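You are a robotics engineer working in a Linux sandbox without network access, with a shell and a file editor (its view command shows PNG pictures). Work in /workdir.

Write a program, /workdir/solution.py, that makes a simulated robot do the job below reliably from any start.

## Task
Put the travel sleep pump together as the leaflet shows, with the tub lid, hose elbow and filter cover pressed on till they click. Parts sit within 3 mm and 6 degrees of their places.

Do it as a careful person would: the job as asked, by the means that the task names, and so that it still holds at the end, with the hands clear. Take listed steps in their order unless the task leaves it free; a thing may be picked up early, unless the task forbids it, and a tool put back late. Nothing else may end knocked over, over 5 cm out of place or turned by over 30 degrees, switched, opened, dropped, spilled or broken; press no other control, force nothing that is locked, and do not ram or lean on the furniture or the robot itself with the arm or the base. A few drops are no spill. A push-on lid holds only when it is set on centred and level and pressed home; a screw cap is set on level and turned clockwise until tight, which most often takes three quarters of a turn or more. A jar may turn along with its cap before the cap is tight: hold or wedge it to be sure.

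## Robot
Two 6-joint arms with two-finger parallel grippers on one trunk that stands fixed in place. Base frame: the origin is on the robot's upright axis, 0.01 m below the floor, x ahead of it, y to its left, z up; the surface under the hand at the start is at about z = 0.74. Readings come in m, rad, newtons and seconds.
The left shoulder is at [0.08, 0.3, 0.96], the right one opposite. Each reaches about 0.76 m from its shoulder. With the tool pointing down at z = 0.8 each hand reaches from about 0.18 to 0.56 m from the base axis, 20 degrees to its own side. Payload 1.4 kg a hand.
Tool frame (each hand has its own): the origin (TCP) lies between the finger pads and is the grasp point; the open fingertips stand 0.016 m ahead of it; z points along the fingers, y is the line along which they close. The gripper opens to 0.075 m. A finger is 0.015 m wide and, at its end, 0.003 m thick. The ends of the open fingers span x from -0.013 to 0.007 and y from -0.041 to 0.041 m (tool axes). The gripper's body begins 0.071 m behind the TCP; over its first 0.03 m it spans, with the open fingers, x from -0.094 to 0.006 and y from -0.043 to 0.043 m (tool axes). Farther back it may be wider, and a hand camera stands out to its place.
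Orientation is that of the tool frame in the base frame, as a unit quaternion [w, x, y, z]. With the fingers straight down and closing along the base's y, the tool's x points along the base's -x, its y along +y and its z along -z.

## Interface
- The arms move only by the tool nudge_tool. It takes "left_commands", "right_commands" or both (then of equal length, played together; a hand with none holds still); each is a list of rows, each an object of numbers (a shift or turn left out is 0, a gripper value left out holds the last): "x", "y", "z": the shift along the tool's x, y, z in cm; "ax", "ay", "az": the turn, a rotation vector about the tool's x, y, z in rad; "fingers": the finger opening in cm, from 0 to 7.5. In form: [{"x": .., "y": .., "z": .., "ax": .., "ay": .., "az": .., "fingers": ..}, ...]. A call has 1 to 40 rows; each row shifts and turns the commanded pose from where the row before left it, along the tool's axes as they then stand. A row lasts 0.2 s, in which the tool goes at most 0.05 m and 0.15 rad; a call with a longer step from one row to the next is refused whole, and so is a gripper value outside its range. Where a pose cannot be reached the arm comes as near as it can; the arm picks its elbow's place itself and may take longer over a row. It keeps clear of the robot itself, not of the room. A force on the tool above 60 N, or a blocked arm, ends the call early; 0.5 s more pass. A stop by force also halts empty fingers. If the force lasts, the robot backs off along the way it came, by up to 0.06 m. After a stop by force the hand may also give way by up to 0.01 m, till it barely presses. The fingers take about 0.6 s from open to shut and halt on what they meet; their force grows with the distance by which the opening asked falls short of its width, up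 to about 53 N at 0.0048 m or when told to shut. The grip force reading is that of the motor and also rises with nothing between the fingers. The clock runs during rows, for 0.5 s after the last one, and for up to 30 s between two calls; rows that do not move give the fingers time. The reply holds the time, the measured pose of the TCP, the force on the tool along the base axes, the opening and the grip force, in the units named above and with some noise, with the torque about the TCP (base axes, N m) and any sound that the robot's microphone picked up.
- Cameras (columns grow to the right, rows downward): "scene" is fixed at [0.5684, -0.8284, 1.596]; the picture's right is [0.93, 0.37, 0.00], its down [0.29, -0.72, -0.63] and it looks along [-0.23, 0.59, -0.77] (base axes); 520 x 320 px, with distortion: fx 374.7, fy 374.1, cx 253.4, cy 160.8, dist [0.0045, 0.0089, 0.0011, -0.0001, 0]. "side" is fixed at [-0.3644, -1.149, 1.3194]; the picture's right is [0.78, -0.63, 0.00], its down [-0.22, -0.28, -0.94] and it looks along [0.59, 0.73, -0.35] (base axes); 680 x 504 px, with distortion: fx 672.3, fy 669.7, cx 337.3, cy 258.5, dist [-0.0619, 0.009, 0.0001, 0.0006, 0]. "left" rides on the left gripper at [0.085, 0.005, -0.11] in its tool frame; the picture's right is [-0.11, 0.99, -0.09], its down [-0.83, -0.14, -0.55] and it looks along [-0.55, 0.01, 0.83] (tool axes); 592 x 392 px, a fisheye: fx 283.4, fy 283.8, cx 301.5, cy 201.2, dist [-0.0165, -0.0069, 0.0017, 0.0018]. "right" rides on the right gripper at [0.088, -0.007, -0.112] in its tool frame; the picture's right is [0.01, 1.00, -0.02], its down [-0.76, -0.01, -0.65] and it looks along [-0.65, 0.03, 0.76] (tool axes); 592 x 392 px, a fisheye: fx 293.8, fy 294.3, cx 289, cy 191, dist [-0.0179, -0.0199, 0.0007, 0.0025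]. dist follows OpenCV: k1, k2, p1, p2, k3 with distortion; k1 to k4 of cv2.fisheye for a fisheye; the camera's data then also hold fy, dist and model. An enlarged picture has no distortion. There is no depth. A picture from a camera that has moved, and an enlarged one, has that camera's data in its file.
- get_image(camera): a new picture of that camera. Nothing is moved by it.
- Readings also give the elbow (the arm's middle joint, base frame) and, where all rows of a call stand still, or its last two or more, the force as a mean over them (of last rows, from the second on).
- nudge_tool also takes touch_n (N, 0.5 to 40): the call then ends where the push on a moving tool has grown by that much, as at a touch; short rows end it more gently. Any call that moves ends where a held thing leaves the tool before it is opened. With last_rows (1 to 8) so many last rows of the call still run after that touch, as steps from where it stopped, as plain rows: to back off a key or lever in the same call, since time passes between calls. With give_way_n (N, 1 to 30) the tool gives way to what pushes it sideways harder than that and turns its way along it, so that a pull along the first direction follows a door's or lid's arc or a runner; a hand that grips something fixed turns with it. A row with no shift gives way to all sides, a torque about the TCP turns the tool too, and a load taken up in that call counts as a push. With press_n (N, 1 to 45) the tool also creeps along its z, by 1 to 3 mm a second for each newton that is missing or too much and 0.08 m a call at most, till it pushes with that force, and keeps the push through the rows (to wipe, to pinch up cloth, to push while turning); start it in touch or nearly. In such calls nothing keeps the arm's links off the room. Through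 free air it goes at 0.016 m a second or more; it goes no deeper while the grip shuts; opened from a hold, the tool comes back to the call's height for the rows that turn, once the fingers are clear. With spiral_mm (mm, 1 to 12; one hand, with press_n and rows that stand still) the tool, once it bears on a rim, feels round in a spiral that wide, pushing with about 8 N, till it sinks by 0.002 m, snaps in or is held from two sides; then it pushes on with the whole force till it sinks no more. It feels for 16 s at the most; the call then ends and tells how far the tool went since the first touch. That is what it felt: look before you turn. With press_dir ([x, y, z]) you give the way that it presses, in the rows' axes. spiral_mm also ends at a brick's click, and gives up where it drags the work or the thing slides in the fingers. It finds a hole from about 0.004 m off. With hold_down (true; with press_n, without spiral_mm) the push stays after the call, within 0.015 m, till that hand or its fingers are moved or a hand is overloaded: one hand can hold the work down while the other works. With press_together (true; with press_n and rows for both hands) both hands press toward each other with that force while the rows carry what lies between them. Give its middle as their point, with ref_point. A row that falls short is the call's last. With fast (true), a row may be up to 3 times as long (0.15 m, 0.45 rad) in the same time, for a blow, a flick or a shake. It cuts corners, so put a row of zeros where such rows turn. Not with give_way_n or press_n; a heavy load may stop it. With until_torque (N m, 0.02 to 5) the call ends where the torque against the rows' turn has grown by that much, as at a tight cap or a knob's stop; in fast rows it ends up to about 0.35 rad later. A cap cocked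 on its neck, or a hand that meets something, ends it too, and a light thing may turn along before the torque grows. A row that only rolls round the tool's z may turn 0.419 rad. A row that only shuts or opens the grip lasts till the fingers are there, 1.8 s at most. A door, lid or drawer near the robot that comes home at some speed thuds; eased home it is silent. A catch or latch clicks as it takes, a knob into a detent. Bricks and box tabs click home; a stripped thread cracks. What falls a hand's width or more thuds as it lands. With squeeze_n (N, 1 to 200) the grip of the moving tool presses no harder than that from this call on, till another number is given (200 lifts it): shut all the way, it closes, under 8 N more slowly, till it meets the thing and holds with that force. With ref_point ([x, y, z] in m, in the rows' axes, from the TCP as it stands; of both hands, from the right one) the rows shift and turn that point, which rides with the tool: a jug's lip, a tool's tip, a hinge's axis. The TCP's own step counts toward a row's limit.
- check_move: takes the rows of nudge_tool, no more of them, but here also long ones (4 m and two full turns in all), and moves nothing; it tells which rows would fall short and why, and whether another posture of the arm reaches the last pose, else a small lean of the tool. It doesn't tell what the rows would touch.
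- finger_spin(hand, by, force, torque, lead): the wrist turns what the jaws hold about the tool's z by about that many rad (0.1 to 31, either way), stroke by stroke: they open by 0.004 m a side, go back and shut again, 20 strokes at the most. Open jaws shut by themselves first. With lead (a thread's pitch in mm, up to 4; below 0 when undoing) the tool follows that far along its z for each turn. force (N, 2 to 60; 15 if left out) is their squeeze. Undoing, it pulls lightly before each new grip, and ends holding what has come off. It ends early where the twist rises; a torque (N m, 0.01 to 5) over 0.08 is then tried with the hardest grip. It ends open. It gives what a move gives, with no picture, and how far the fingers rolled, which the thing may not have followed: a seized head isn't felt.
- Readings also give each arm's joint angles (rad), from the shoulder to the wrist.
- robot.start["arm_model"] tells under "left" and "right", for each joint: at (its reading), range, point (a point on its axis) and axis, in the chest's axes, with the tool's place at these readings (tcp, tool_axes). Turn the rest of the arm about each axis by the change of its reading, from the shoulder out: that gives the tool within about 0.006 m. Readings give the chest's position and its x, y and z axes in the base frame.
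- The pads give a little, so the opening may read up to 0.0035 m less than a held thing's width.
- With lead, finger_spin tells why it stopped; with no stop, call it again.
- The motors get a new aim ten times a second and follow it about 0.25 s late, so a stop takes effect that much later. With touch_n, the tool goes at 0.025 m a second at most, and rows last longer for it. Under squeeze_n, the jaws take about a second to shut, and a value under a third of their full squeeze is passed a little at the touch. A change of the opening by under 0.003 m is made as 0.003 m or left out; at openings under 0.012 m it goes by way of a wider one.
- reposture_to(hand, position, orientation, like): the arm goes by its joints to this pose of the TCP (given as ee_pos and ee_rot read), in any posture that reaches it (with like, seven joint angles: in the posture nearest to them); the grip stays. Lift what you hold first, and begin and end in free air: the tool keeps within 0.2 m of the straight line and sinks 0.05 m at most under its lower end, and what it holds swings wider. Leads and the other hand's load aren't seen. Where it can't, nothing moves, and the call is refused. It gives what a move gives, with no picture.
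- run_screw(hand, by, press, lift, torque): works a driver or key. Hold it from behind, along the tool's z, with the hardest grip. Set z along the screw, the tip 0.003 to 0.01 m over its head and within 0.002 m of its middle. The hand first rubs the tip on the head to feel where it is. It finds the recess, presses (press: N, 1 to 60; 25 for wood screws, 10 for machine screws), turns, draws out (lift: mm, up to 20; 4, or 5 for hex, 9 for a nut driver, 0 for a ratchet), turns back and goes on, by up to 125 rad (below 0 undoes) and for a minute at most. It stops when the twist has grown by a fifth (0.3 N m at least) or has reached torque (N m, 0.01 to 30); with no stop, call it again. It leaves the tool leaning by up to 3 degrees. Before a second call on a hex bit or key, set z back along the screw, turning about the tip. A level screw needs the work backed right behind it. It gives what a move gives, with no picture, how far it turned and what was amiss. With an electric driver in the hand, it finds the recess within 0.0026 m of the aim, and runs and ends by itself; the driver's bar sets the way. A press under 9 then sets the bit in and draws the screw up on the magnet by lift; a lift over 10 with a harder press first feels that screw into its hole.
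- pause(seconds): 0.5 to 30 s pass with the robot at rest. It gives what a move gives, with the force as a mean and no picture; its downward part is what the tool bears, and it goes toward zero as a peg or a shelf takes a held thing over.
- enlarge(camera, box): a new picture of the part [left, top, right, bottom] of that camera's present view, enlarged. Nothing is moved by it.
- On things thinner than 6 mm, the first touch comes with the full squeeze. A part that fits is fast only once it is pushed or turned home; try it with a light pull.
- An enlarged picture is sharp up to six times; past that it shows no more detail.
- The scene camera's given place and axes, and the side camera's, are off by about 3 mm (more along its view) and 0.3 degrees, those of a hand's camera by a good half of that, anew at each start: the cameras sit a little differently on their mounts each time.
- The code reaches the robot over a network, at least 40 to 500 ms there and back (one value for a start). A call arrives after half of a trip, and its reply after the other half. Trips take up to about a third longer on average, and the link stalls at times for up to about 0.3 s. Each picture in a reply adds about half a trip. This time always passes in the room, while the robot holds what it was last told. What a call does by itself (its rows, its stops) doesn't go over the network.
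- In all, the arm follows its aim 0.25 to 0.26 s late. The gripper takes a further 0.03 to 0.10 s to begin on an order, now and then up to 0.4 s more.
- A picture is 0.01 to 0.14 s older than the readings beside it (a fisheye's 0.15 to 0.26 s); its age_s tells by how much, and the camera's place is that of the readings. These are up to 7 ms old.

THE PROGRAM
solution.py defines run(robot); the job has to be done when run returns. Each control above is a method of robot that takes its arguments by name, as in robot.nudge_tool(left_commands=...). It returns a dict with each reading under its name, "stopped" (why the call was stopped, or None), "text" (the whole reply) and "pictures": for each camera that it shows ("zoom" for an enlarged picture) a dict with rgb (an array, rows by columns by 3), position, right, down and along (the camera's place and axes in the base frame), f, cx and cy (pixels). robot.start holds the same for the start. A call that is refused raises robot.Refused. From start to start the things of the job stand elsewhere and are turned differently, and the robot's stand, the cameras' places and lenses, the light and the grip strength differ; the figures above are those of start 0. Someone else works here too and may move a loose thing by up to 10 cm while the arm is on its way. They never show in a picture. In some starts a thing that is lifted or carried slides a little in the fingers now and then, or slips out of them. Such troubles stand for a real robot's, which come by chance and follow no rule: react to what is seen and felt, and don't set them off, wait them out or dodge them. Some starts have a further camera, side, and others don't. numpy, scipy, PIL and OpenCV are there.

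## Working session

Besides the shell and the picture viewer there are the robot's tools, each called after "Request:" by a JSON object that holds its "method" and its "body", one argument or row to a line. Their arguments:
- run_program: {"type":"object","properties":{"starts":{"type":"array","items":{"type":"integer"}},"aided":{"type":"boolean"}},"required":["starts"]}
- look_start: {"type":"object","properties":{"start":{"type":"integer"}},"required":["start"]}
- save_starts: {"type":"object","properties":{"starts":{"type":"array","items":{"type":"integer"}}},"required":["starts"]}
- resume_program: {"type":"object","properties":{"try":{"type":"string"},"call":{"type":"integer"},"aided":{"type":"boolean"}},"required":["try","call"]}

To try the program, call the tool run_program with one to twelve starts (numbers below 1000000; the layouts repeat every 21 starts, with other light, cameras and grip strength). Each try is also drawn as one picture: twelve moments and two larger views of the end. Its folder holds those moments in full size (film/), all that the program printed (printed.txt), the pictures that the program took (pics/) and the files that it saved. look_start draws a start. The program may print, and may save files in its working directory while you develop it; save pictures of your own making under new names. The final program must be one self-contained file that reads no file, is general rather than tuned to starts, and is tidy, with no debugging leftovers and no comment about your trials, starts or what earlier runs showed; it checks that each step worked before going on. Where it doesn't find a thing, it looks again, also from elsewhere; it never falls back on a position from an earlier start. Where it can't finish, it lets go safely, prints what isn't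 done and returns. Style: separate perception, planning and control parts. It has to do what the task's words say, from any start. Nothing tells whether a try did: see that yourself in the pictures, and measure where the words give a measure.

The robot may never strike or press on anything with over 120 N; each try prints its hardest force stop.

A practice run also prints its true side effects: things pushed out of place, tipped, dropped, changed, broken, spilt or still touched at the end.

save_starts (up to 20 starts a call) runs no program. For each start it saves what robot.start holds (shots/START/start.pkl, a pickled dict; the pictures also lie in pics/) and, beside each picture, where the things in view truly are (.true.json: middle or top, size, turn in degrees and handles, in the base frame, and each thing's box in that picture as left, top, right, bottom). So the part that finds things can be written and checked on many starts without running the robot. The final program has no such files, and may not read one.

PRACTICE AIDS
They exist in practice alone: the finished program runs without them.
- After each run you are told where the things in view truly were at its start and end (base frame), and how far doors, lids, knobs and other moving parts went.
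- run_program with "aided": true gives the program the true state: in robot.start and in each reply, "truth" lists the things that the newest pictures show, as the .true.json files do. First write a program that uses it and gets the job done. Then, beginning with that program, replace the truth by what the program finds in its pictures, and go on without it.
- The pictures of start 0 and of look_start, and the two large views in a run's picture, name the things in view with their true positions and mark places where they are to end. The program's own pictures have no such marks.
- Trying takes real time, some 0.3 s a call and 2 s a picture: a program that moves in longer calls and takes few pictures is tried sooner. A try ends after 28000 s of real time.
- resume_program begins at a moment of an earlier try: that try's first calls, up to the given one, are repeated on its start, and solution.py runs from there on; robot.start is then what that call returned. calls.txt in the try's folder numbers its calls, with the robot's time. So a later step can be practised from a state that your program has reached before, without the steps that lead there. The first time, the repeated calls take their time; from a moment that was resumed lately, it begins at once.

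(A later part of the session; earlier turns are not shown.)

```bash
cd /workdir && cat src/j_*.py src/k_*.py
```

```text
from i_search import *  # build: drop

# ======================================================================================
# Planning: grasps, viewpoints and paths that are in reach and touch nothing.
# ======================================================================================

HOVER = 45 * MM             # how far above a grasp the hand stops to look
ROOMY = 4.0                 # a clearance of this many allowances is as good as any


def wide_opening(width, cramp):
    return np.clip(width + (20 - 12 * cramp) * MM, 12.5 * MM, WIDEST)


def loose_opening(width):
    return np.maximum(width + 6 * MM, 12.5 * MM)


class Obstacles:
    """All that one arm has to keep clear of."""

    def __init__(self, world, arm, without=(), with_other_arm=True):
        self.table, self.shoulder = world.table_height(), np.abs(arm.kinematics.foot)
        self.groups = []
        for name in world.things:
            if name not in without and name != world.held_by(arm):
                self.add(world.body(name))
        for other in world.arms.values():
            if with_other_arm and other is not arm:
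                self.add_arm(other, other.posture, 15 * MM)
        sides = [thing.pose()[1, 3] + side * (0.45 if name == PUMP else 0.16)
                 for name, thing in world.things.items() if not thing.parent for side in (1, -1)]
        world.free_sides = self.sides = min(*sides, *world.free_sides), max(*sides, *world.free_sides)

    def add(self, body):
        self._add_group(body.blocks(), apply(body.pose, body.shape.points * body.scale), 30 * MM)

    def add_arm(self, arm, posture, berth):
        self._add_group(arm.blocks(posture) + (0, 0, 0, berth), arm.skin(posture[None], WIDEST)[0], berth + 45 * MM)

    def _add_group(self, blocks, points, reach):
        self.groups.append((blocks.astype(np.float32), points.min(axis=0) - reach, points.max(axis=0) + reach))

    def distances(self, points):
        """How far points are from the nearest obstacle, at the least."""
        x, y, z = flat = np.ascontiguousarray(points.reshape(-1, 3).T, np.float32)
        beam, post = np.maximum(x - 0.16, z - 0.90), np.maximum(x - 0.06, np.abs(y) - 0.06)
        shoulders = np.maximum(np.hypot(x - self.shoulder[0], np.abs(y) - self.shoulder[1]), z - self.shoulder[2]) - 0.055
        nearest = np.minimum.reduce([z - self.table, y - self.sides[0], self.sides[1] - y, beam, post, shoulders])
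        for blocks, low, high in self.groups:
            near = np.flatnonzero((z < high[2]) & (y > low[1]) & (y < high[1]) & (x > low[0]) & (x < high[0]))
            nearest[near] = np.minimum(nearest[near], block_distances(blocks, flat[:, near].T))
        return nearest.reshape(points.shape[:-1])

    def clearance(self, arm, postures, openings, floor=0.0, extra=0.0):
        """For each posture, the least ratio of a skin point's distance to its allowance (below 1: too near)."""
        if not len(postures):
            return np.zeros(0)
        points, allowance = arm.skin(postures, openings), arm.bulk.allowance
        floors = np.where(allowance > 3 * MM, 0, floor)
        distances = np.minimum(self.distances(points), points[..., 2] - floors)
        distances[:, 0] = np.minimum(distances[:, 0], arm.room_to_itself(postures))
        return np.minimum((distances / (allowance + np.reshape(extra, (-1, 1)))).min(axis=1), ROOMY)


class Grasps:
    """Many ways to hold a part: poses of the tool in the part's frame, with a cost for a weak hold.

    If the part is held, the last of them is the present hold."""

    def __init__(self, world, part, random, count=50000):
        found = []
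        for grip in part.grips:
            tools = self._sample(grip.half * world.scale, random, count // len(part.grips))
            place = pose(grip.at * world.scale, grip.axes)
            costs = grip.penalty + np.concatenate([self._weakness(batch, grip.half * world.scale, place)
                                                   for batch in np.array_split(tools, 1 + len(tools) // 200)])
            holds = np.isfinite(costs)
            found.append((place @ tools[holds], costs[holds], np.full(holds.sum(), grip.width * world.scale)))
        if world.holder(part.name):
            found.append(([inverse(world.things[part.name].anchor)], [0], [world.holder(part.name).opening + MM]))
        self.tools, self.costs, self.widths = (np.concatenate(column) for column in zip(*found))

    @staticmethod
    def _sample(half, random, count):
        """Tool poses that lay a point of the pads' middle line on a point of the patch."""
        rotations = turns(1, random.uniform(0, 2 * math.pi, count)) @ turns(2, math.pi * random.integers(2, size=count))
        contacts = np.insert(random.uniform(-1, 1, (count, 2)) * half, 1, 0, axis=1)
        pads = np.array([0.5, 0, 16]) * MM + random.uniform(2.5 * MM, 12 * MM, (count, 1)) * (-0.2, 0, -1)
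        return poses(contacts - (rotations @ pads[..., None])[..., 0], rotations)

    @staticmethod
    def _weakness(tools, halves, place):
        """A hold is weak where the pads cover little of the patch, or do so far from the part's axis."""
        grid = np.meshgrid(*(np.linspace(-half, half, 1 + int(half / (0.8 * MM))) for half in halves))
        patch = np.insert(np.reshape(grid, (2, -1)).T, 1, 0, axis=1)
        across, _, along = np.moveaxis(apply(inverse(tools).astype(np.float32), patch.astype(np.float32)), -1, 0) / MM
        covered = (along < 14) & (along > -10) & (across < 4.5) & (across > np.maximum(-11, along / 2 - 11))
        shares = covered / np.maximum(covered.sum(axis=1, keepdims=True), 1)
        centres = shares @ patch
        extent = np.sqrt(np.maximum(shares @ (patch ** 2).sum(axis=1) - (centres ** 2).sum(axis=1), 0))
        lever = np.linalg.norm(apply(place, centres)[:, :2], axis=1)
        return np.where(extent > 0.5 * MM, 5 * MM / (extent + 0.5 * MM) + lever / (50 * MM), np.inf).astype(np.float32)


def reach_costs(world, arm, tools, lift):
    """The cost of working at tool poses that must also be in reach when lifted."""
    lowest = (tools[:, 2, :3] @ arm.bulk.outermost.T).min(axis=1) + tools[:, 2, 3]
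    margin = np.where((tools[:, 2, 2] < 0.1) & (lowest > world.table_height() - 5 * MM), np.inf, 0)
    for height in (0, lift):
        left = margin > 0.05
        margin[left] = np.minimum(margin[left], arm.solve(shifted(tools[left], height * UP))[1])
    tilt = np.arccos(np.clip(-tools[:, 2, 2], -1, 1))
    crossing = np.maximum(-tools[:, 1, 3] * np.sign(arm.kinematics.foot[1]) - 0.1, 0)
    return np.where(margin > 0.05, 0.08 / np.maximum(margin, 0.05) + 0.5 * tilt ** 2 + crossing / 0.1, np.inf)


class Station:
    """A pose at which a part is taken or left, with what each grasp costs there for each arm.

    The costs first tell only of reach; `check` adds what a grasp would come near. Where it is cramped
    (from 0 to 1), the hand lets go short of a seat, and elsewhere it comes with a narrower opening."""

    def __init__(self, world, part, grasps, frame, seat=False, penalty=0.0):
        self.world, self.part, self.grasps, self.seat, self.penalty = world, part, grasps, seat, penalty
        self.body = Body(part.shape, world.scale, frame)
        tools, lift = frame @ grasps.tools, part.lead + 20 * MM if seat else HOVER
        self.costs = np.float32([reach_costs(world, arm, tools, lift) for arm in world.arms.values()])
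        self.checked = np.zeros(self.costs.shape, bool)
        self.cramps = np.zeros(self.costs.shape, np.float16)

    def check(self, hands, grasps):
        cramps = np.array([0, 0.5, 1])
        for hand, arm in enumerate(self.world.arms.values()):
            chosen = grasps[(hands == hand) & ~self.checked[hands, grasps]]
            clearance = np.zeros((len(cramps), len(chosen)))
            for row, cramp in enumerate(cramps):
                tight = clearance.max(axis=0) < (ROOMY if self.seat else 1)
                if tight.any():
                    clearance[row, tight] = self._clearance(arm, chosen[tight], cramp)
            costs = np.where(clearance >= 1, 1.2 / np.maximum(clearance, 1), np.inf)
            costs += cramps[:, None] * (0.4 if self.seat else 1.5)
            self.costs[hand, chosen] += costs.min(axis=0)
            self.cramps[hand, chosen] = cramps[costs.argmin(axis=0)]
            self.checked[hand, chosen] = True

    def _clearance(self, arm, chosen, cramp):
        body = self.body.at(shifted(self.body.pose, self.seat * cramp * self.part.short * UP))
        tools, widths = body.pose @ self.grasps.tools[chosen], self.grasps.widths[chosen]
        others, everything = (Obstacles(self.world, arm, [self.part.name], with_other_arm=False) for _ in range(2))
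        everything.add(body)
        lowest = apply(self.body.pose, self.body.shape.points * self.body.scale)[:, 2].min()
        floor = 0 if self.seat else lowest - 1.5 * MM
        others.table = everything.table = min(others.table, lowest - 1.5 * MM)
        opened = loose_opening(widths) if self.seat else wide_opening(widths, cramp)
        clearance = np.full(len(tools), ROOMY)
        for obstacles, openings, lift in ((everything, loose_opening(widths) + MM, 0), (others, widths, 0),
                                          (others, opened, 0), (everything, opened, 0),
                                          (everything, opened, 12 * MM), (everything, opened, 30 * MM)):
            left = np.flatnonzero(clearance >= 1)
            if not len(left):
                break
            found = obstacles.clearance(arm, arm.solve(shifted(tools[left], lift * UP))[0], openings[left], floor)
            clearance[left] = np.minimum(clearance[left], found if obstacles is others else ROOMY * (found >= 1))
        return clearance


class Leg:
    """One carry of a part, from station to station, by the best grasp. It costs infinitely much if there is none."""

    def __init__(self, start, end):
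        self.start, self.end = start, end
        grasps = start.grasps
        while True:
            costs = self.bounds(start, end)
            hopeful = np.append(np.flatnonzero(np.isfinite(costs)), 0)
            hands, chosen = np.unravel_index(hopeful[np.argsort(costs.flat[hopeful])[:60]], costs.shape)
            self.cost = costs[hands[0], chosen[0]]
            if np.isinf(self.cost) or (start.checked & end.checked)[hands[0], chosen[0]]:
                break
            for station in (end, start):
                open_ones = np.isfinite(start.costs[hands, chosen] + end.costs[hands, chosen])
                station.check(hands[open_ones], chosen[open_ones])
        self.arm = start.world.arms[HANDS[hands[0]]]
        self.grasp, self.width = grasps.tools[chosen[0]], grasps.widths[chosen[0]]
        self.opening = float(wide_opening(self.width, float(start.cramps[hands[0], chosen[0]])))
        self.short = end.seat * float(end.cramps[hands[0], chosen[0]]) * end.part.short

    @staticmethod
    def bounds(start, end):
        return start.costs + end.costs + start.grasps.costs + end.penalty


class Router:
    """Finds how to bring a part to its seat: in one carry, or by setting it down to take it anew."""

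    SET_DOWN = 1.0      # what setting a part down costs beyond the two carries

    def __init__(self, world, part, random):
        self.world, self.part = world, part
        self.grasps = Grasps(world, part, random)
        self.seats = [Station(world, part, self.grasps, seat, seat=True) for seat in world.seats(part)]
        self.start = Station(world, part, self.grasps, world.body(part.name).pose)
        if world.holder(part.name):
            self.start.costs[:], self.start.checked[:] = np.inf, True
            self.start.costs[HANDS.index(world.holder(part.name).name), -1] = 0

    def stops(self):
        return [Station(self.world, self.part, self.grasps, frame, penalty=self.SET_DOWN + 0.15 / steadiness)
                for frame, steadiness in table_poses(self.world, self.part)]

    def set_down(self):
        """The best carry to the bare table, or None."""
        legs = (Leg(self.start, stop) for stop in self.stops)
        return min((leg for leg in legs if np.isfinite(leg.cost)), key=lambda leg: leg.cost, default=None)

    def legs(self):
        start = self.start
        routes = [self._direct(start)]
        if self._cost(routes[0]) > 8:
            routes.append(self._by_stop(start, self._direct, self._direct_bound))
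        if np.isinf(min(map(self._cost, routes))):
            routes.append(self._by_stop(start, lambda stop: self._by_stop(stop, self._direct, self._direct_bound),
                                        lambda stop: 1 - stop.body.pose[2, 2], wanted=1))
        best = min(routes, key=self._cost)
        return best if np.isfinite(self._cost(best)) else []

    @staticmethod
    def _cost(route):
        return sum(leg.cost for leg in route) if route else np.inf

    def _direct(self, start):
        return [min((Leg(start, seat) for seat in self.seats), key=lambda leg: leg.cost)]

    def _direct_bound(self, start):
        return min(Leg.bounds(start, seat).min() for seat in self.seats)

    def _by_stop(self, start, onward, onward_bound, wanted=6):
        untried, routes = list(self.stops), []
        while untried and len(routes) < wanted:
            bounds = [Leg.bounds(start, stop).min() + onward_bound(stop) for stop in untried]
            if np.isinf(min(bounds)):
                break
            first = Leg(start, untried.pop(np.argmin(bounds)))
            route = [first, *onward(first.end)] if np.isfinite(first.cost) else []
            if len(route) > 1 and np.isfinite(self._cost(route)):
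                routes.append(route)
        return min(routes, key=self._cost, default=[])


def table_poses(world, part):
    """Poses in which a part can be set down on the bare table, and how steady each is."""
    pump = world.body(PUMP).pivot()
    spots = np.mgrid[max(0.26, pump[0] - 0.24):0.46:0.01, pump[1] - 0.42:pump[1] + 0.42:0.01].reshape(2, -1).T
    blocks = np.vstack([world.body(name).blocks() for name in world.things if name != part.name])
    points = np.insert(spots, 2, world.table_height() + 5 * MM, axis=1)
    room = block_distances(blocks, points) - part.shape.radius
    spots, room = spots[room > 15 * MM], room[room > 15 * MM]
    if not len(spots):
        return []
    chosen = {np.argmin(np.linalg.norm(spots - wish, axis=1) - 1.5 * np.minimum(room, 60 * MM))
              for wish in ((0.3, 0), (0.36, 0.2), (0.36, -0.2))}
    found = []
    for index, (rotation, height, steadiness) in itertools.product(chosen, part.rests):
        if steadiness > 0.12 and rotation[2, 2] > -0.9 or rotation[2, 2] > 0.9:
            for heading in np.arange(0, 360, 30) * DEG:
                turned = turns(2, heading) @ rotation
                foot = spots[index] - (turned @ part.shape.middle)[:2]
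                found.append((pose((*foot, world.table_height() + height * world.scale), turned), steadiness))
    return found
from j_planner import *  # build: drop


def raised(arm, posture, rise):
    """A posture with the tool that much higher, and drawn in if it has to be."""
    tool = arm.frames(posture)[0]
    inward = unit((arm.kinematics.foot - tool[:3, 3]) * (1, 1, 0))
    for height, draw in itertools.product((rise, rise / 2), (0, 0.015, 0.03, 0.06, -0.03, -0.06)):
        lifted, margin = arm.solve(shifted(tool, height * UP + draw * inward))
        if margin > 0.02:
            return lifted
    return posture


def fill_in(postures, step):
    """Postures along straight lines in joint space, with no joint turning more than a step between them."""
    return np.vstack([np.linspace(first, second, 2 + int(np.abs((second - first) * (1, 1, 1, 0.6, 0.6, 0.4)).max() / step))
                      for first, second in zip(postures, postures[1:])])


def path_clearance(world, arm, obstacles, waypoints):
    """The least clearance along a path; more room is asked for the farther it is from its ends."""
    postures = fill_in(waypoints, 0.03)
    tools = arm.frames(postures)[0]
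    from_ends = np.minimum(*(np.abs(postures - end).max(axis=1) for end in postures[[0, -1]]))
    extra = np.clip(0.06 * (from_ends - 0.05), 0, 15 * MM)
    clearance = obstacles.clearance(arm, postures, arm.opening, extra=extra)
    held = world.held_by(arm)
    if held:
        points = apply(tools @ world.things[held].anchor, SHAPES[held].points * world.scale)
        clearance = np.minimum(clearance, obstacles.distances(points).min(axis=1) / (3 * MM + extra))
    return clearance[from_ends > 0.02].min(initial=ROOMY)


def plan_path(world, arm, goal, random):
    """Waypoints from the arm's posture to the goal, or None if no way is free."""
    obstacles = Obstacles(world, arm)
    start = arm.posture
    heights = [arm.frames(end)[0][2, 3] - world.table_height() for end in (start, goal)]

    def candidates():
        if np.abs(goal - start).max() < 0.4 or min(heights) > 0.15:
            yield [start, goal]
        for detours, level in itertools.product((0, 12), (0.13, 0.18, 0.24)):
            first, last = (raised(arm, end, max(level - height, 15 * MM)) for end, height in zip((start, goal), heights))
            if not detours:
                yield [start, first, last, goal]
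            for _ in range(detours):
                middle = (first + last) / 2 + random.normal((0, -0.3, 0.1, 0, 0, 0), 0.25)
                if arm.kinematics.margin(middle) > 0.02:
                    yield [start, first, middle, last, goal]

    best = 0.5, None
    for waypoints in candidates():
        best = max(best, (path_clearance(world, arm, obstacles, waypoints), waypoints), key=lambda entry: entry[0])
        if best[0] >= 1:
            break
    return best[1]


def plan_viewpoint(world, arm, points, distance, random, busy=(), unlike=()):
    """A posture from which the arm's camera sees the points, from about that distance.

    It stays clear of the other arm in each of the `busy` postures, and in the last of them it looks past
    that arm. `unlike` holds lines of sight from which the new one should differ. Failing that, it only keeps away."""
    count, centre = 6000, points.mean(axis=0)
    rotations = (turns(2, random.uniform(0, 2 * math.pi, count)) @ turns(1, random.uniform(0, 1.2, count))
                 @ turns(2, random.uniform(0, 2 * math.pi, count)) @ FINGERS_DOWN)
    ranges = distance * np.exp(random.uniform(-0.3, 0.8, count))
    sights = unit(random.uniform((-0.6, -0.6, 1), (0.6, -0.25, 1), (count, 3)))
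    tools = poses(centre - (rotations @ apply(arm.mount, sights * ranges[:, None])[..., None])[..., 0], rotations)
    postures, margins = arm.solve(tools)
    eyes = (tools @ arm.mount)[:, :3, 3]
    costs = np.abs(np.log(ranges / distance)) + 0.12 * np.abs(postures - arm.posture).sum(axis=1)
    local = apply(inverse(tools @ arm.mount), points[::4])
    across, down = np.moveaxis(local[..., :2] / local[..., 2:], -1, 0)
    costs += 3 * np.mean((np.abs(across) > 1.2) | (down < -0.7) | (down > 0.05), axis=1)
    costs += 4 * np.maximum(0.7 - unit(eyes - centre)[:, 2], 0)
    for sight in unlike:
        costs += 1.5 * (unit(centre - eyes) @ unit(sight)) ** 4
    safe = (margins > 0.08) & (tools[:, 2, 3] > world.table_height() + 0.13) & (tools[:, 0, 3] < 0.55)
    order = np.flatnonzero(safe)[np.argsort(costs[safe])]
    other = world.other(arm)
    obstacles = Obstacles(world, arm)
    for posture in busy:
        obstacles.add_arm(other, posture, 45 * MM)
    screens = np.vstack([other.blocks(busy[-1] if len(busy) else None), world.body(PUMP).blocks()])
    for batch in np.array_split(order, len(order) // 60 + 1):
        batch = batch[obstacles.clearance(arm, postures[batch], WIDEST, extra=15 * MM) >= 1]
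        if len(batch):
            return postures[min(batch, key=lambda index: costs[index] + 2 * hidden(eyes[index], points, screens).mean())]
    retreats = arm.home + np.outer(np.linspace(-0.8, 0.8, 9), (1, 0, 0, 0, 0, 0)) - (0, 0.3, 0, 0, 0, 0)
    return retreats[np.argmax(obstacles.clearance(arm, retreats, WIDEST, extra=15 * MM))]


def tool_on_spot(rotations, spot):
    """Tool poses whose lowest fingertip corner lies on the spot."""
    corners = rotations @ TIP_CORNERS.T
    second = np.clip(0.5 + (corners[..., 2:, 0] - corners[..., 2:, 1]) / (2 * MM), 0, 1)
    return poses(spot - corners[..., 0] * (1 - second) - corners[..., 1] * second, rotations)


def plan_push(world, name, spot, opening, random):
    """The arm and the turn of its tool for pushing down on a spot of a thing, or None."""
    count, options = 3000, []
    rotations = turns(2, random.uniform(0, 2 * math.pi, count)) @ turns(1, random.uniform(-1.1, 0.5, count)) @ FINGERS_DOWN
    tools = tool_on_spot(rotations, spot)
    tips = [spot + side * opening / 2 * rotations[..., 1] - 2.5 * MM * UP for side in (1, -1)]
    off_part = np.maximum(*(block_distances(world.body(name).blocks(), tip) for tip in tips)) / MM
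    for arm in world.arms.values():
        postures = arm.solve(tools)[0]
        wrist_levers = np.linalg.norm(arm.kinematics.levers(postures, TIP_CORNERS[1])[:, 3:, 2], axis=1)
        costs = reach_costs(world, arm, tools, 25 * MM) + wrist_levers / 0.1 + 2 * off_part
        best = np.argsort(costs)[:150]
        others, everything = (Obstacles(world, arm, without, with_other_arm=False) for without in ([name], []))
        just_above = arm.solve(shifted(tools[best], 4 * MM * UP))[0]
        clearance = np.minimum(others.clearance(arm, postures[best], opening),
                               2 * everything.clearance(arm, just_above, opening) - 1.5)
        costs = costs[best] + np.where(clearance >= 1, 1 / np.maximum(clearance, 1), np.inf)
        options.append((costs.min(), arm, rotations[best[costs.argmin()]]))
    cost, arm, rotation = min(options, key=lambda option: option[0])
    return (arm, rotation) if np.isfinite(cost) else None
```

```bash
cd /workdir && cat src/l_*.py src/m_*.py
```

```text
from k_paths import *  # build: drop

# ======================================================================================
# Control: moving the arms, handling one part, and the job as a whole.
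# ======================================================================================

STIFFNESS = np.array([230, 260, 330, 14, 14, 14])               # of the joints, in N m / rad
UNREAD_STIFFNESS = np.array([750, 750, 2000, 200, 200, 200])    # of that part of their give which the readings miss
MOST_TRIM = np.array([0.012, 0.015, 0.025, 0.04, 0.04, 0.04])


class Mishap(Exception):
    """A step did not work; the job looks again and tries anew."""


class Lost(Mishap):
    """A thing has to be looked for anew."""

    def __init__(self, name, reason="the %s is not where it was"):
        super().__init__(reason % name)
        self.name = name


class Driver:
    """Turns postures and true tool poses into rows, and keeps the world's readings up to date."""

    def __init__(self, robot, world, random):
        self.robot, self.world, self.random = robot, world, random
        self.aims = {arm: arm.read_tool(robot.start) for arm in world.arms.values()}
        self.trims = {arm: np.zeros(6) for arm in world.arms.values()}
        self.reply = robot.start
        self.clicks = 0

    def _note(self, reply):
        self.reply = reply
        self.clicks += any(sound in reply["text"] for sound in ("click", "snap"))
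        for arm in self.world.arms.values():
            self.world.move_arm(arm, arm.kinematics.solve(arm.read_tool(reply)))
            arm.opening = reply[arm.name + "_opening"]

    def _send(self, arm, rows, **options):
        self._note(self.robot.nudge_tool(**{arm.name + "_commands": rows}, **options))
        reason = self.reply["stopped"] or ("out of reach" in self.reply["text"] and "a move fell short")
        if reason:
            for each in self.world.arms.values():
                self.rest(each)
            raise Mishap(reason)

    def rest(self, arm):
        """Aims the arm at where it is. Rows count from the aim, which a stop or a grip may shift unseen."""
        self.aims[arm], self.trims[arm] = arm.read_tool(self.reply), np.zeros(6)
        position, orientation, like = (list(self.reply[arm.name + key]) for key in ("_ee_pos", "_ee_rot", "_joint angles"))
        with contextlib.suppress(self.robot.Refused):
            self._note(self.robot.reposture_to(hand=arm.name, position=position, orientation=orientation, like=like))

    def force(self, arm):
        return np.array(self.reply[arm.name + "_wrist_force"])

    def follow(self, arm, postures, pace=1.0):
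        """Goes from the present aim through the postures, easing off at both ends."""
        kinematics = arm.kinematics
        dense = fill_in([kinematics.solve(self.aims[arm]), *postures], 0.01)
        tools = kinematics.forward(dense)
        steps = inverse(tools[:-1]) @ tools[1:]
        efforts = np.maximum(np.linalg.norm(steps[:, :3, 3], axis=1) / 0.03,
                             np.linalg.norm(turn_vector(steps[:, :3, :3]), axis=1) / 0.13) / pace
        progress = np.append(0, np.cumsum(efforts + 1e-9))
        count = math.ceil(progress[-1]) + (3 if progress[-1] > 1.5 else 0)
        speeds = np.minimum(np.minimum(np.arange(count), np.arange(count)[::-1]) + 1, 4)
        marks = np.cumsum(speeds) / speeds.sum() * progress[-1]
        rows = []
        for tool in kinematics.forward(np.column_stack([np.interp(marks, progress, joint) for joint in dense.T])):
            step = inverse(self.aims[arm]) @ tool
            numbers = [*step[:3, 3] * 100, *turn_vector(step[:3, :3])]
            rows.append(dict(zip(("x", "y", "z", "ax", "ay", "az"), map(float, numbers))))
            self.aims[arm] = tool
        rows.append({})
        for first in range(0, len(rows), 40):
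            self._send(arm, rows[first:first + 40])

    def set_fingers(self, arm, opening, squeeze=None):
        options = {"squeeze_n": squeeze} if squeeze else {}
        self._send(arm, [{"fingers": float(min(opening, WIDEST) * 100)}, {}, {}], **options)

    @staticmethod
    def posture_for(arm, tool):
        posture, margin = arm.solve(tool)
        if margin < -0.06 or np.any(posture != np.clip(posture, *arm.kinematics.limits.T)):
            raise Mishap("a pose is out of the %s arm's reach" % arm.name)
        return posture

    def travel(self, arm, posture):
        waypoints = plan_path(self.world, arm, posture, self.random)
        if waypoints is None:
            raise Mishap("no way is free for the %s arm" % arm.name)
        self.follow(arm, waypoints[1:], 0.8 if self.world.held_by(arm) else 1.0)
        self.trims[arm] = np.zeros(6)

    def park(self, arm):
        if np.abs(arm.posture - arm.home).max() > 0.1:
            with contextlib.suppress(Mishap):
                self.travel(arm, arm.home)

    def park_both(self):
        """One arm may be in the other's way at first."""
        for hand in HANDS * 2:
            self.park(self.world.arms[hand])

    def move(self, arm, tool, pace=0.25, level_only=False):
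        """A short straight move of the tool. What the readings then miss trims the aim of the next one."""
        start = arm.pose()
        shares = np.linspace(0, 1, 2 + int(gap(start, tool)[0] / (15 * MM)))[1:]
        self.follow(arm, [self.posture_for(arm, blend(start, tool, share)) + self.trims[arm] for share in shares], pace)
        if level_only:
            tool = shifted(tool, (arm.pose()[2, 3] - tool[2, 3]) * UP)
        self.trims[arm] = np.clip(0.9 * self.trims[arm] + 0.55 * (arm.solve(tool)[0] - arm.posture), -MOST_TRIM, MOST_TRIM)

    def settle(self, arm, tool, tolerance=0.8 * MM, tries=7):
        """Moves through free air till the readings show the tool at the pose."""
        for _ in range(tries):
            self.move(arm, tool)
            miss = (arm.pose()[:3, 3] - tool[:3, 3]) * (1, 1, 0.6)
            if np.linalg.norm(miss) < tolerance and gap(arm.pose(), tool)[1] < tolerance / (55 * MM):
                return
            if self.force(arm)[2] > 10:
                raise Mishap("the %s hand met something" % arm.name)

    def rise(self, arm, height):
        """Goes straight up, or as nearly so as the arm's reach allows."""
        self.follow(arm, [raised(arm, arm.posture, share * height) for share in (0.25, 0.5, 1)], 0.35)
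        self.trims[arm] = np.zeros(6)

    def lower(self, arm, tool, rim=np.inf):
        """Comes down toward a pose till the tool is there or bears on something; tells how far above it that is.

        Where it bears on something higher than `rim`, it feels round in a spiral for the way in."""
        height = aim = arm.pose()[2, 3] - tool[2, 3]
        free_trim, aside = self.trims[arm], np.zeros(3)
        spiral = [turns(2, 1.1 * step)[:, 0] * (0.7 + 0.12 * step) * MM for step in range(12)]
        while height > 0.3 * MM:
            if height - aim < 1.5 * MM:
                free_trim = self.trims[arm]
            if height - aim < (2.5 if self.force(arm)[2] > 6 else 4.5) * MM:
                aim = max(aim - 2.5 * MM, height - 5.5 * MM, min(-0.7 * MM, aim - MM))
            elif height > rim and spiral:
                aside = spiral.pop(0)
            else:
                self.trims[arm] = free_trim     # a leaning hand slides outward as it bears down
                self.move(arm, shifted(tool, (height - MM) * UP + aside), 0.08, level_only=True)
                break
            self.move(arm, shifted(tool, aim * UP + aside), 0.08, level_only=True)
            height = arm.pose()[2, 3] - tool[2, 3]
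        return height

    def press(self, arm, spot, force, depth):
        """Pushes a spot that the tool bears on straight down, till it clicks, has sunk that far or stands the force.

        The joints are soft, so each is aimed as far ahead as its share of the force will bend it back."""
        tool, clicks = arm.pose(), self.clicks
        point = apply(inverse(tool), spot)
        sunk, extra = 0.0, np.zeros(3)
        for level in [*np.linspace(8, force, math.ceil(force / 5)), force, force]:
            posture = self.posture_for(arm, shifted(tool, -sunk * UP))
            levers = arm.kinematics.levers(posture, point)
            aim = posture + self.trims[arm] - levers @ (level * UP + extra) / STIFFNESS
            self.follow(arm, [np.clip(aim, *arm.kinematics.limits.T)], 0.15)
            extra = np.clip(extra + 0.45 * (level * UP - self.force(arm)), -0.5 * level, 0.5 * level)
            offset = apply(arm.frames(arm.posture + levers @ self.force(arm) / UNREAD_STIFFNESS)[0], point) - spot
            sunk = np.clip(-offset[2], 0, depth)
            if self.clicks > clicks or sunk == depth or np.linalg.norm(offset[:2]) > 6 * MM:
                break
        self.follow(arm, [self.posture_for(arm, shifted(tool, -sunk * UP)) + self.trims[arm]], 0.25)
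from l_driver import *  # build: drop

NUDGED = spread([5 * MM, 5 * MM, 1.5 * MM], [1.5 * DEG, 1.5 * DEG, 5 * DEG])     # what may befall a loose thing
PUMP_NUDGED = spread([2 * MM, 2 * MM, 0], [0, 0, 1 * DEG])
SLIPPED = spread([2.5 * MM, 0.5 * MM, 2.5 * MM], [1 * DEG, 4 * DEG, 1 * DEG])  # and a held one, in tool axes
LET_GO = spread([1.5 * MM, 1.5 * MM, 3 * MM], 2 * DEG)
SHUT = 1.2 * MM         # fingers that close farther hold nothing
GRIPPING_PUSH = 34      # the most newtons with which a part is pushed while it is still held


class Misfit:
    """How a part sits: whether it is within its guides, and how far it stands proud of its seat at the most."""

    def __init__(self, world, part):
        body = world.body(part.name)
        self.seat = seat = world.nearest_seat(part, body.pose)
        offset = body.pivot() - body.at(seat).pivot()
        angles = turn_vector(body.pose[:3, :3] @ seat[:3, :3].T)
        self.proud = (body.points() - body.at(seat).points())[:, 2].max()
        self.guided = (np.linalg.norm(offset[:2]) < 3.5 * MM and offset[2] < part.guided * world.scale
                       and np.linalg.norm(angles[:2]) < 10 * DEG and abs(angles[2]) < 5 * DEG)


class Handler:
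    """Takes, carries, seats and presses single parts."""

    def __init__(self, world, eyes, driver, random):
        self.world, self.eyes, self.driver, self.random = world, eyes, driver, random
        self.taken_from = None

    def cameras(self, arm):
        return arm.name, self.world.other(arm).name, "scene"

    def confirm(self, name, doubt, cameras):
        """Makes sure that a thing still is where it was, give or take the doubt."""
        for share in (0.2, 1):
            self.world.loosen(name, share * doubt)
            if self.eyes.look_at(name, cameras) is not False:
                return
        raise Lost(name)

    def inspect(self, part):
        """Measures how a part sits on the pump."""
        cameras = *HANDS, "scene"
        for arm in self.world.arms.values():
            if arm.opening < WIDEST - 5 * MM and Obstacles(self.world, arm).clearance(arm, arm.posture[None], WIDEST) > 2:
                self.driver.set_fingers(arm, WIDEST)
        self.confirm(PUMP, PUMP_NUDGED, cameras)
        if not self.eyes.look_at(part.name, HANDS):
            raise Lost(part.name)
        self.eyes.look_at(part.name, ["scene"])

    def stand_by(self, arm, tools, body):
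        """Gets the other arm out of the way of these tool poses, to where it can watch the body."""
        postures = [self.driver.posture_for(arm, tool) for tool in tools]
        above = [raised(arm, posture, 0.1) for posture in postures]
        busy = [*fill_in([arm.posture, *above], 0.4), *postures]
        sight = body.pivot() - (tools[-1] @ arm.mount)[:3, 3]
        viewpoint = plan_viewpoint(self.world, self.world.other(arm), apply(body.pose, body.shape.points * body.scale),
                                   0.3, self.random, busy, [sight])
        self.driver.travel(self.world.other(arm), viewpoint)

    def pick(self, part, leg):
        arm, world, driver = leg.arm, self.world, self.driver

        def grasp(height):
            return shifted(world.body(part.name).pose @ leg.grasp, height * UP)

        self.stand_by(arm, [grasp(0), leg.end.body.pose @ leg.grasp], leg.end.body)
        driver.set_fingers(arm, WIDEST)
        driver.travel(arm, driver.posture_for(arm, grasp(HOVER)))
        for height in (HOVER / 2, 0):
            self.confirm(part.name, NUDGED if height else NUDGED / 9, (arm.name, "scene"))
            distance, angle = gap(world.body(part.name).pose, leg.start.body.pose)
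            if distance > 8 * MM or angle > 7 * DEG:
                raise Mishap("the %s lies otherwise than was planned for" % part.name)
            if height:
                driver.set_fingers(arm, leg.opening)
            driver.settle(arm, grasp(height + 4 * MM), 1.5 * MM)
        driver.settle(arm, grasp(0))
        if gap(arm.pose(), grasp(0))[0] > 3 * MM:
            raise Mishap("the fingers did not get to the %s" % part.name)
        driver.set_fingers(arm, 0, part.squeeze)
        if not max(leg.width - 4 * MM, SHUT) < arm.opening < leg.width + 3 * MM:
            driver.set_fingers(arm, loose_opening(max(arm.opening, leg.width)))
            raise Mishap("the fingers did not close squarely on the %s" % part.name)
        self.taken_from = world.body(part.name).pose
        in_hand = inverse(arm.pose()) @ self.taken_from @ leg.grasp
        in_hand = pose(in_hand[:3, 3] * (1, 0, 1), turn(turn_vector(in_hand[:3, :3]) * (0, 1, 0))) @ inverse(leg.grasp)
        lift = HOVER + part.lead * bool(world.things[part.name].parent)
        world.put(part.name, arm.pose() @ in_hand, SLIPPED / 9, arm)
        driver.rise(arm, lift)
        self.confirm(part.name, SLIPPED, (arm.name, "scene"))

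    def place(self, part, leg):
        arm, world, driver = leg.arm, self.world, self.driver
        lead, guided, lowest = 3 * MM, np.inf, -6 * MM
        if leg.end.seat:
            lead, guided, lowest = part.lead * world.scale, part.guided * world.scale, leg.short

        def goal():
            return world.nearest_seat(part, leg.end.body.pose) if leg.end.seat else leg.end.body.pose

        def tool(height):
            return shifted(goal(), height * UP) @ inverse(world.things[part.name].anchor)

        def look(share):
            if leg.end.seat:
                self.confirm(PUMP, PUMP_NUDGED * share, self.cameras(arm))
            self.confirm(part.name, SLIPPED * share, self.cameras(arm))

        def height():
            return world.body(part.name).pose[2, 3] - goal()[2, 3]

        driver.travel(arm, driver.posture_for(arm, tool(lead + 20 * MM)))
        look(1)
        for attempt in range(4):
            driver.settle(arm, tool(lead + 5 * MM), 1.2 * MM)
            look(0.5 if attempt else 0.1)
            driver.settle(arm, tool(lead + 2.5 * MM), 0.6 * MM)
            if driver.lower(arm, tool(lowest), guided - lowest) < guided - lowest:
                break
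            driver.move(arm, tool(lead + 5 * MM))
        else:
            raise Mishap("the %s does not go into its guides" % part.name)
        depth = height() - leg.short + (5 * MM if part.clicks and not leg.short else 0)
        if leg.end.seat and part.tight and depth > MM:
            driver.press(arm, world.body(part.name).pivot(), GRIPPING_PUSH, depth)
        fall = 0 if part.tight else leg.short
        self.let_go(part, arm, leg.width, world.things[PUMP] if leg.end.seat else None, fall)

    def let_go(self, part, arm, width, parent=None, fall=0.0):
        frame = shifted(self.world.body(part.name).pose, -fall * UP)
        self.driver.rest(arm)
        self.world.put(part.name, frame, LET_GO, parent)
        self.driver.set_fingers(arm, loose_opening(width))
        self.driver.rise(arm, HOVER)

    def has_dropped(self, part):
        """Feels whether a part that was held has left the fingers."""
        arm = self.world.holder(part.name)
        if arm:
            self.driver.set_fingers(arm, 0)
            if arm.opening < SHUT:
                self.world.put(part.name, self.world.body(part.name).pose, NUDGED)
                return True
        return False

    def back_off(self, arm):
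        """Lifts a hand that is down among the things."""
        room = self.world.table_height() + 0.17 - arm.pose()[2, 3]
        if room > 0:
            self.driver.rise(arm, max(room, 20 * MM))

    def put_back(self, part):
        """Sets the held part down on the bare table by feel, however it may sit in the fingers."""
        world, arm = self.world, self.world.holder(part.name)
        leg = Router(world, part, self.random).set_down()
        goal = leg.end.body.pose if leg else self.taken_from

        def tool(height):
            return shifted(goal, height * UP) @ inverse(world.things[part.name].anchor)

        self.driver.travel(arm, self.driver.posture_for(arm, tool(HOVER)))
        self.driver.settle(arm, tool(25 * MM), 1.5 * MM)
        self.driver.lower(arm, tool(-8 * MM))
        self.let_go(part, arm, arm.opening)

    def push(self, part, spot, opening, force):
        """Pushes down on a spot of a seated part with the fingertips, till it clicks or the force is reached."""
        world, driver = self.world, self.driver

        def place():
            return apply(world.body(part.name).pose, spot * world.scale)

        plan = plan_push(world, part.name, place(), opening, self.random)
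        if plan is None:
            raise Mishap("no hand can push on the %s" % part.name)
        arm, rotation = plan
        self.stand_by(arm, [tool_on_spot(rotation, place())], world.body(part.name))
        driver.set_fingers(arm, 50 * MM)
        driver.travel(arm, driver.posture_for(arm, tool_on_spot(rotation, place() + 25 * MM * UP)))
        self.confirm(PUMP, PUMP_NUDGED, (arm.name,))
        driver.set_fingers(arm, opening, 20)
        driver.settle(arm, tool_on_spot(rotation, place() + 3 * MM * UP), MM)
        depth = Misfit(world, part).proud + 6 * MM
        rest = driver.lower(arm, tool_on_spot(rotation, place() - depth * UP))
        driver.press(arm, place() + (rest - depth) * UP, force, max(rest, 0))
        world.loosen(part.name, LET_GO + spread([0, 0, depth / 2], 0))
        driver.move(arm, shifted(arm.pose(), 5 * MM * UP), 0.15)
        driver.rise(arm, 30 * MM)
```

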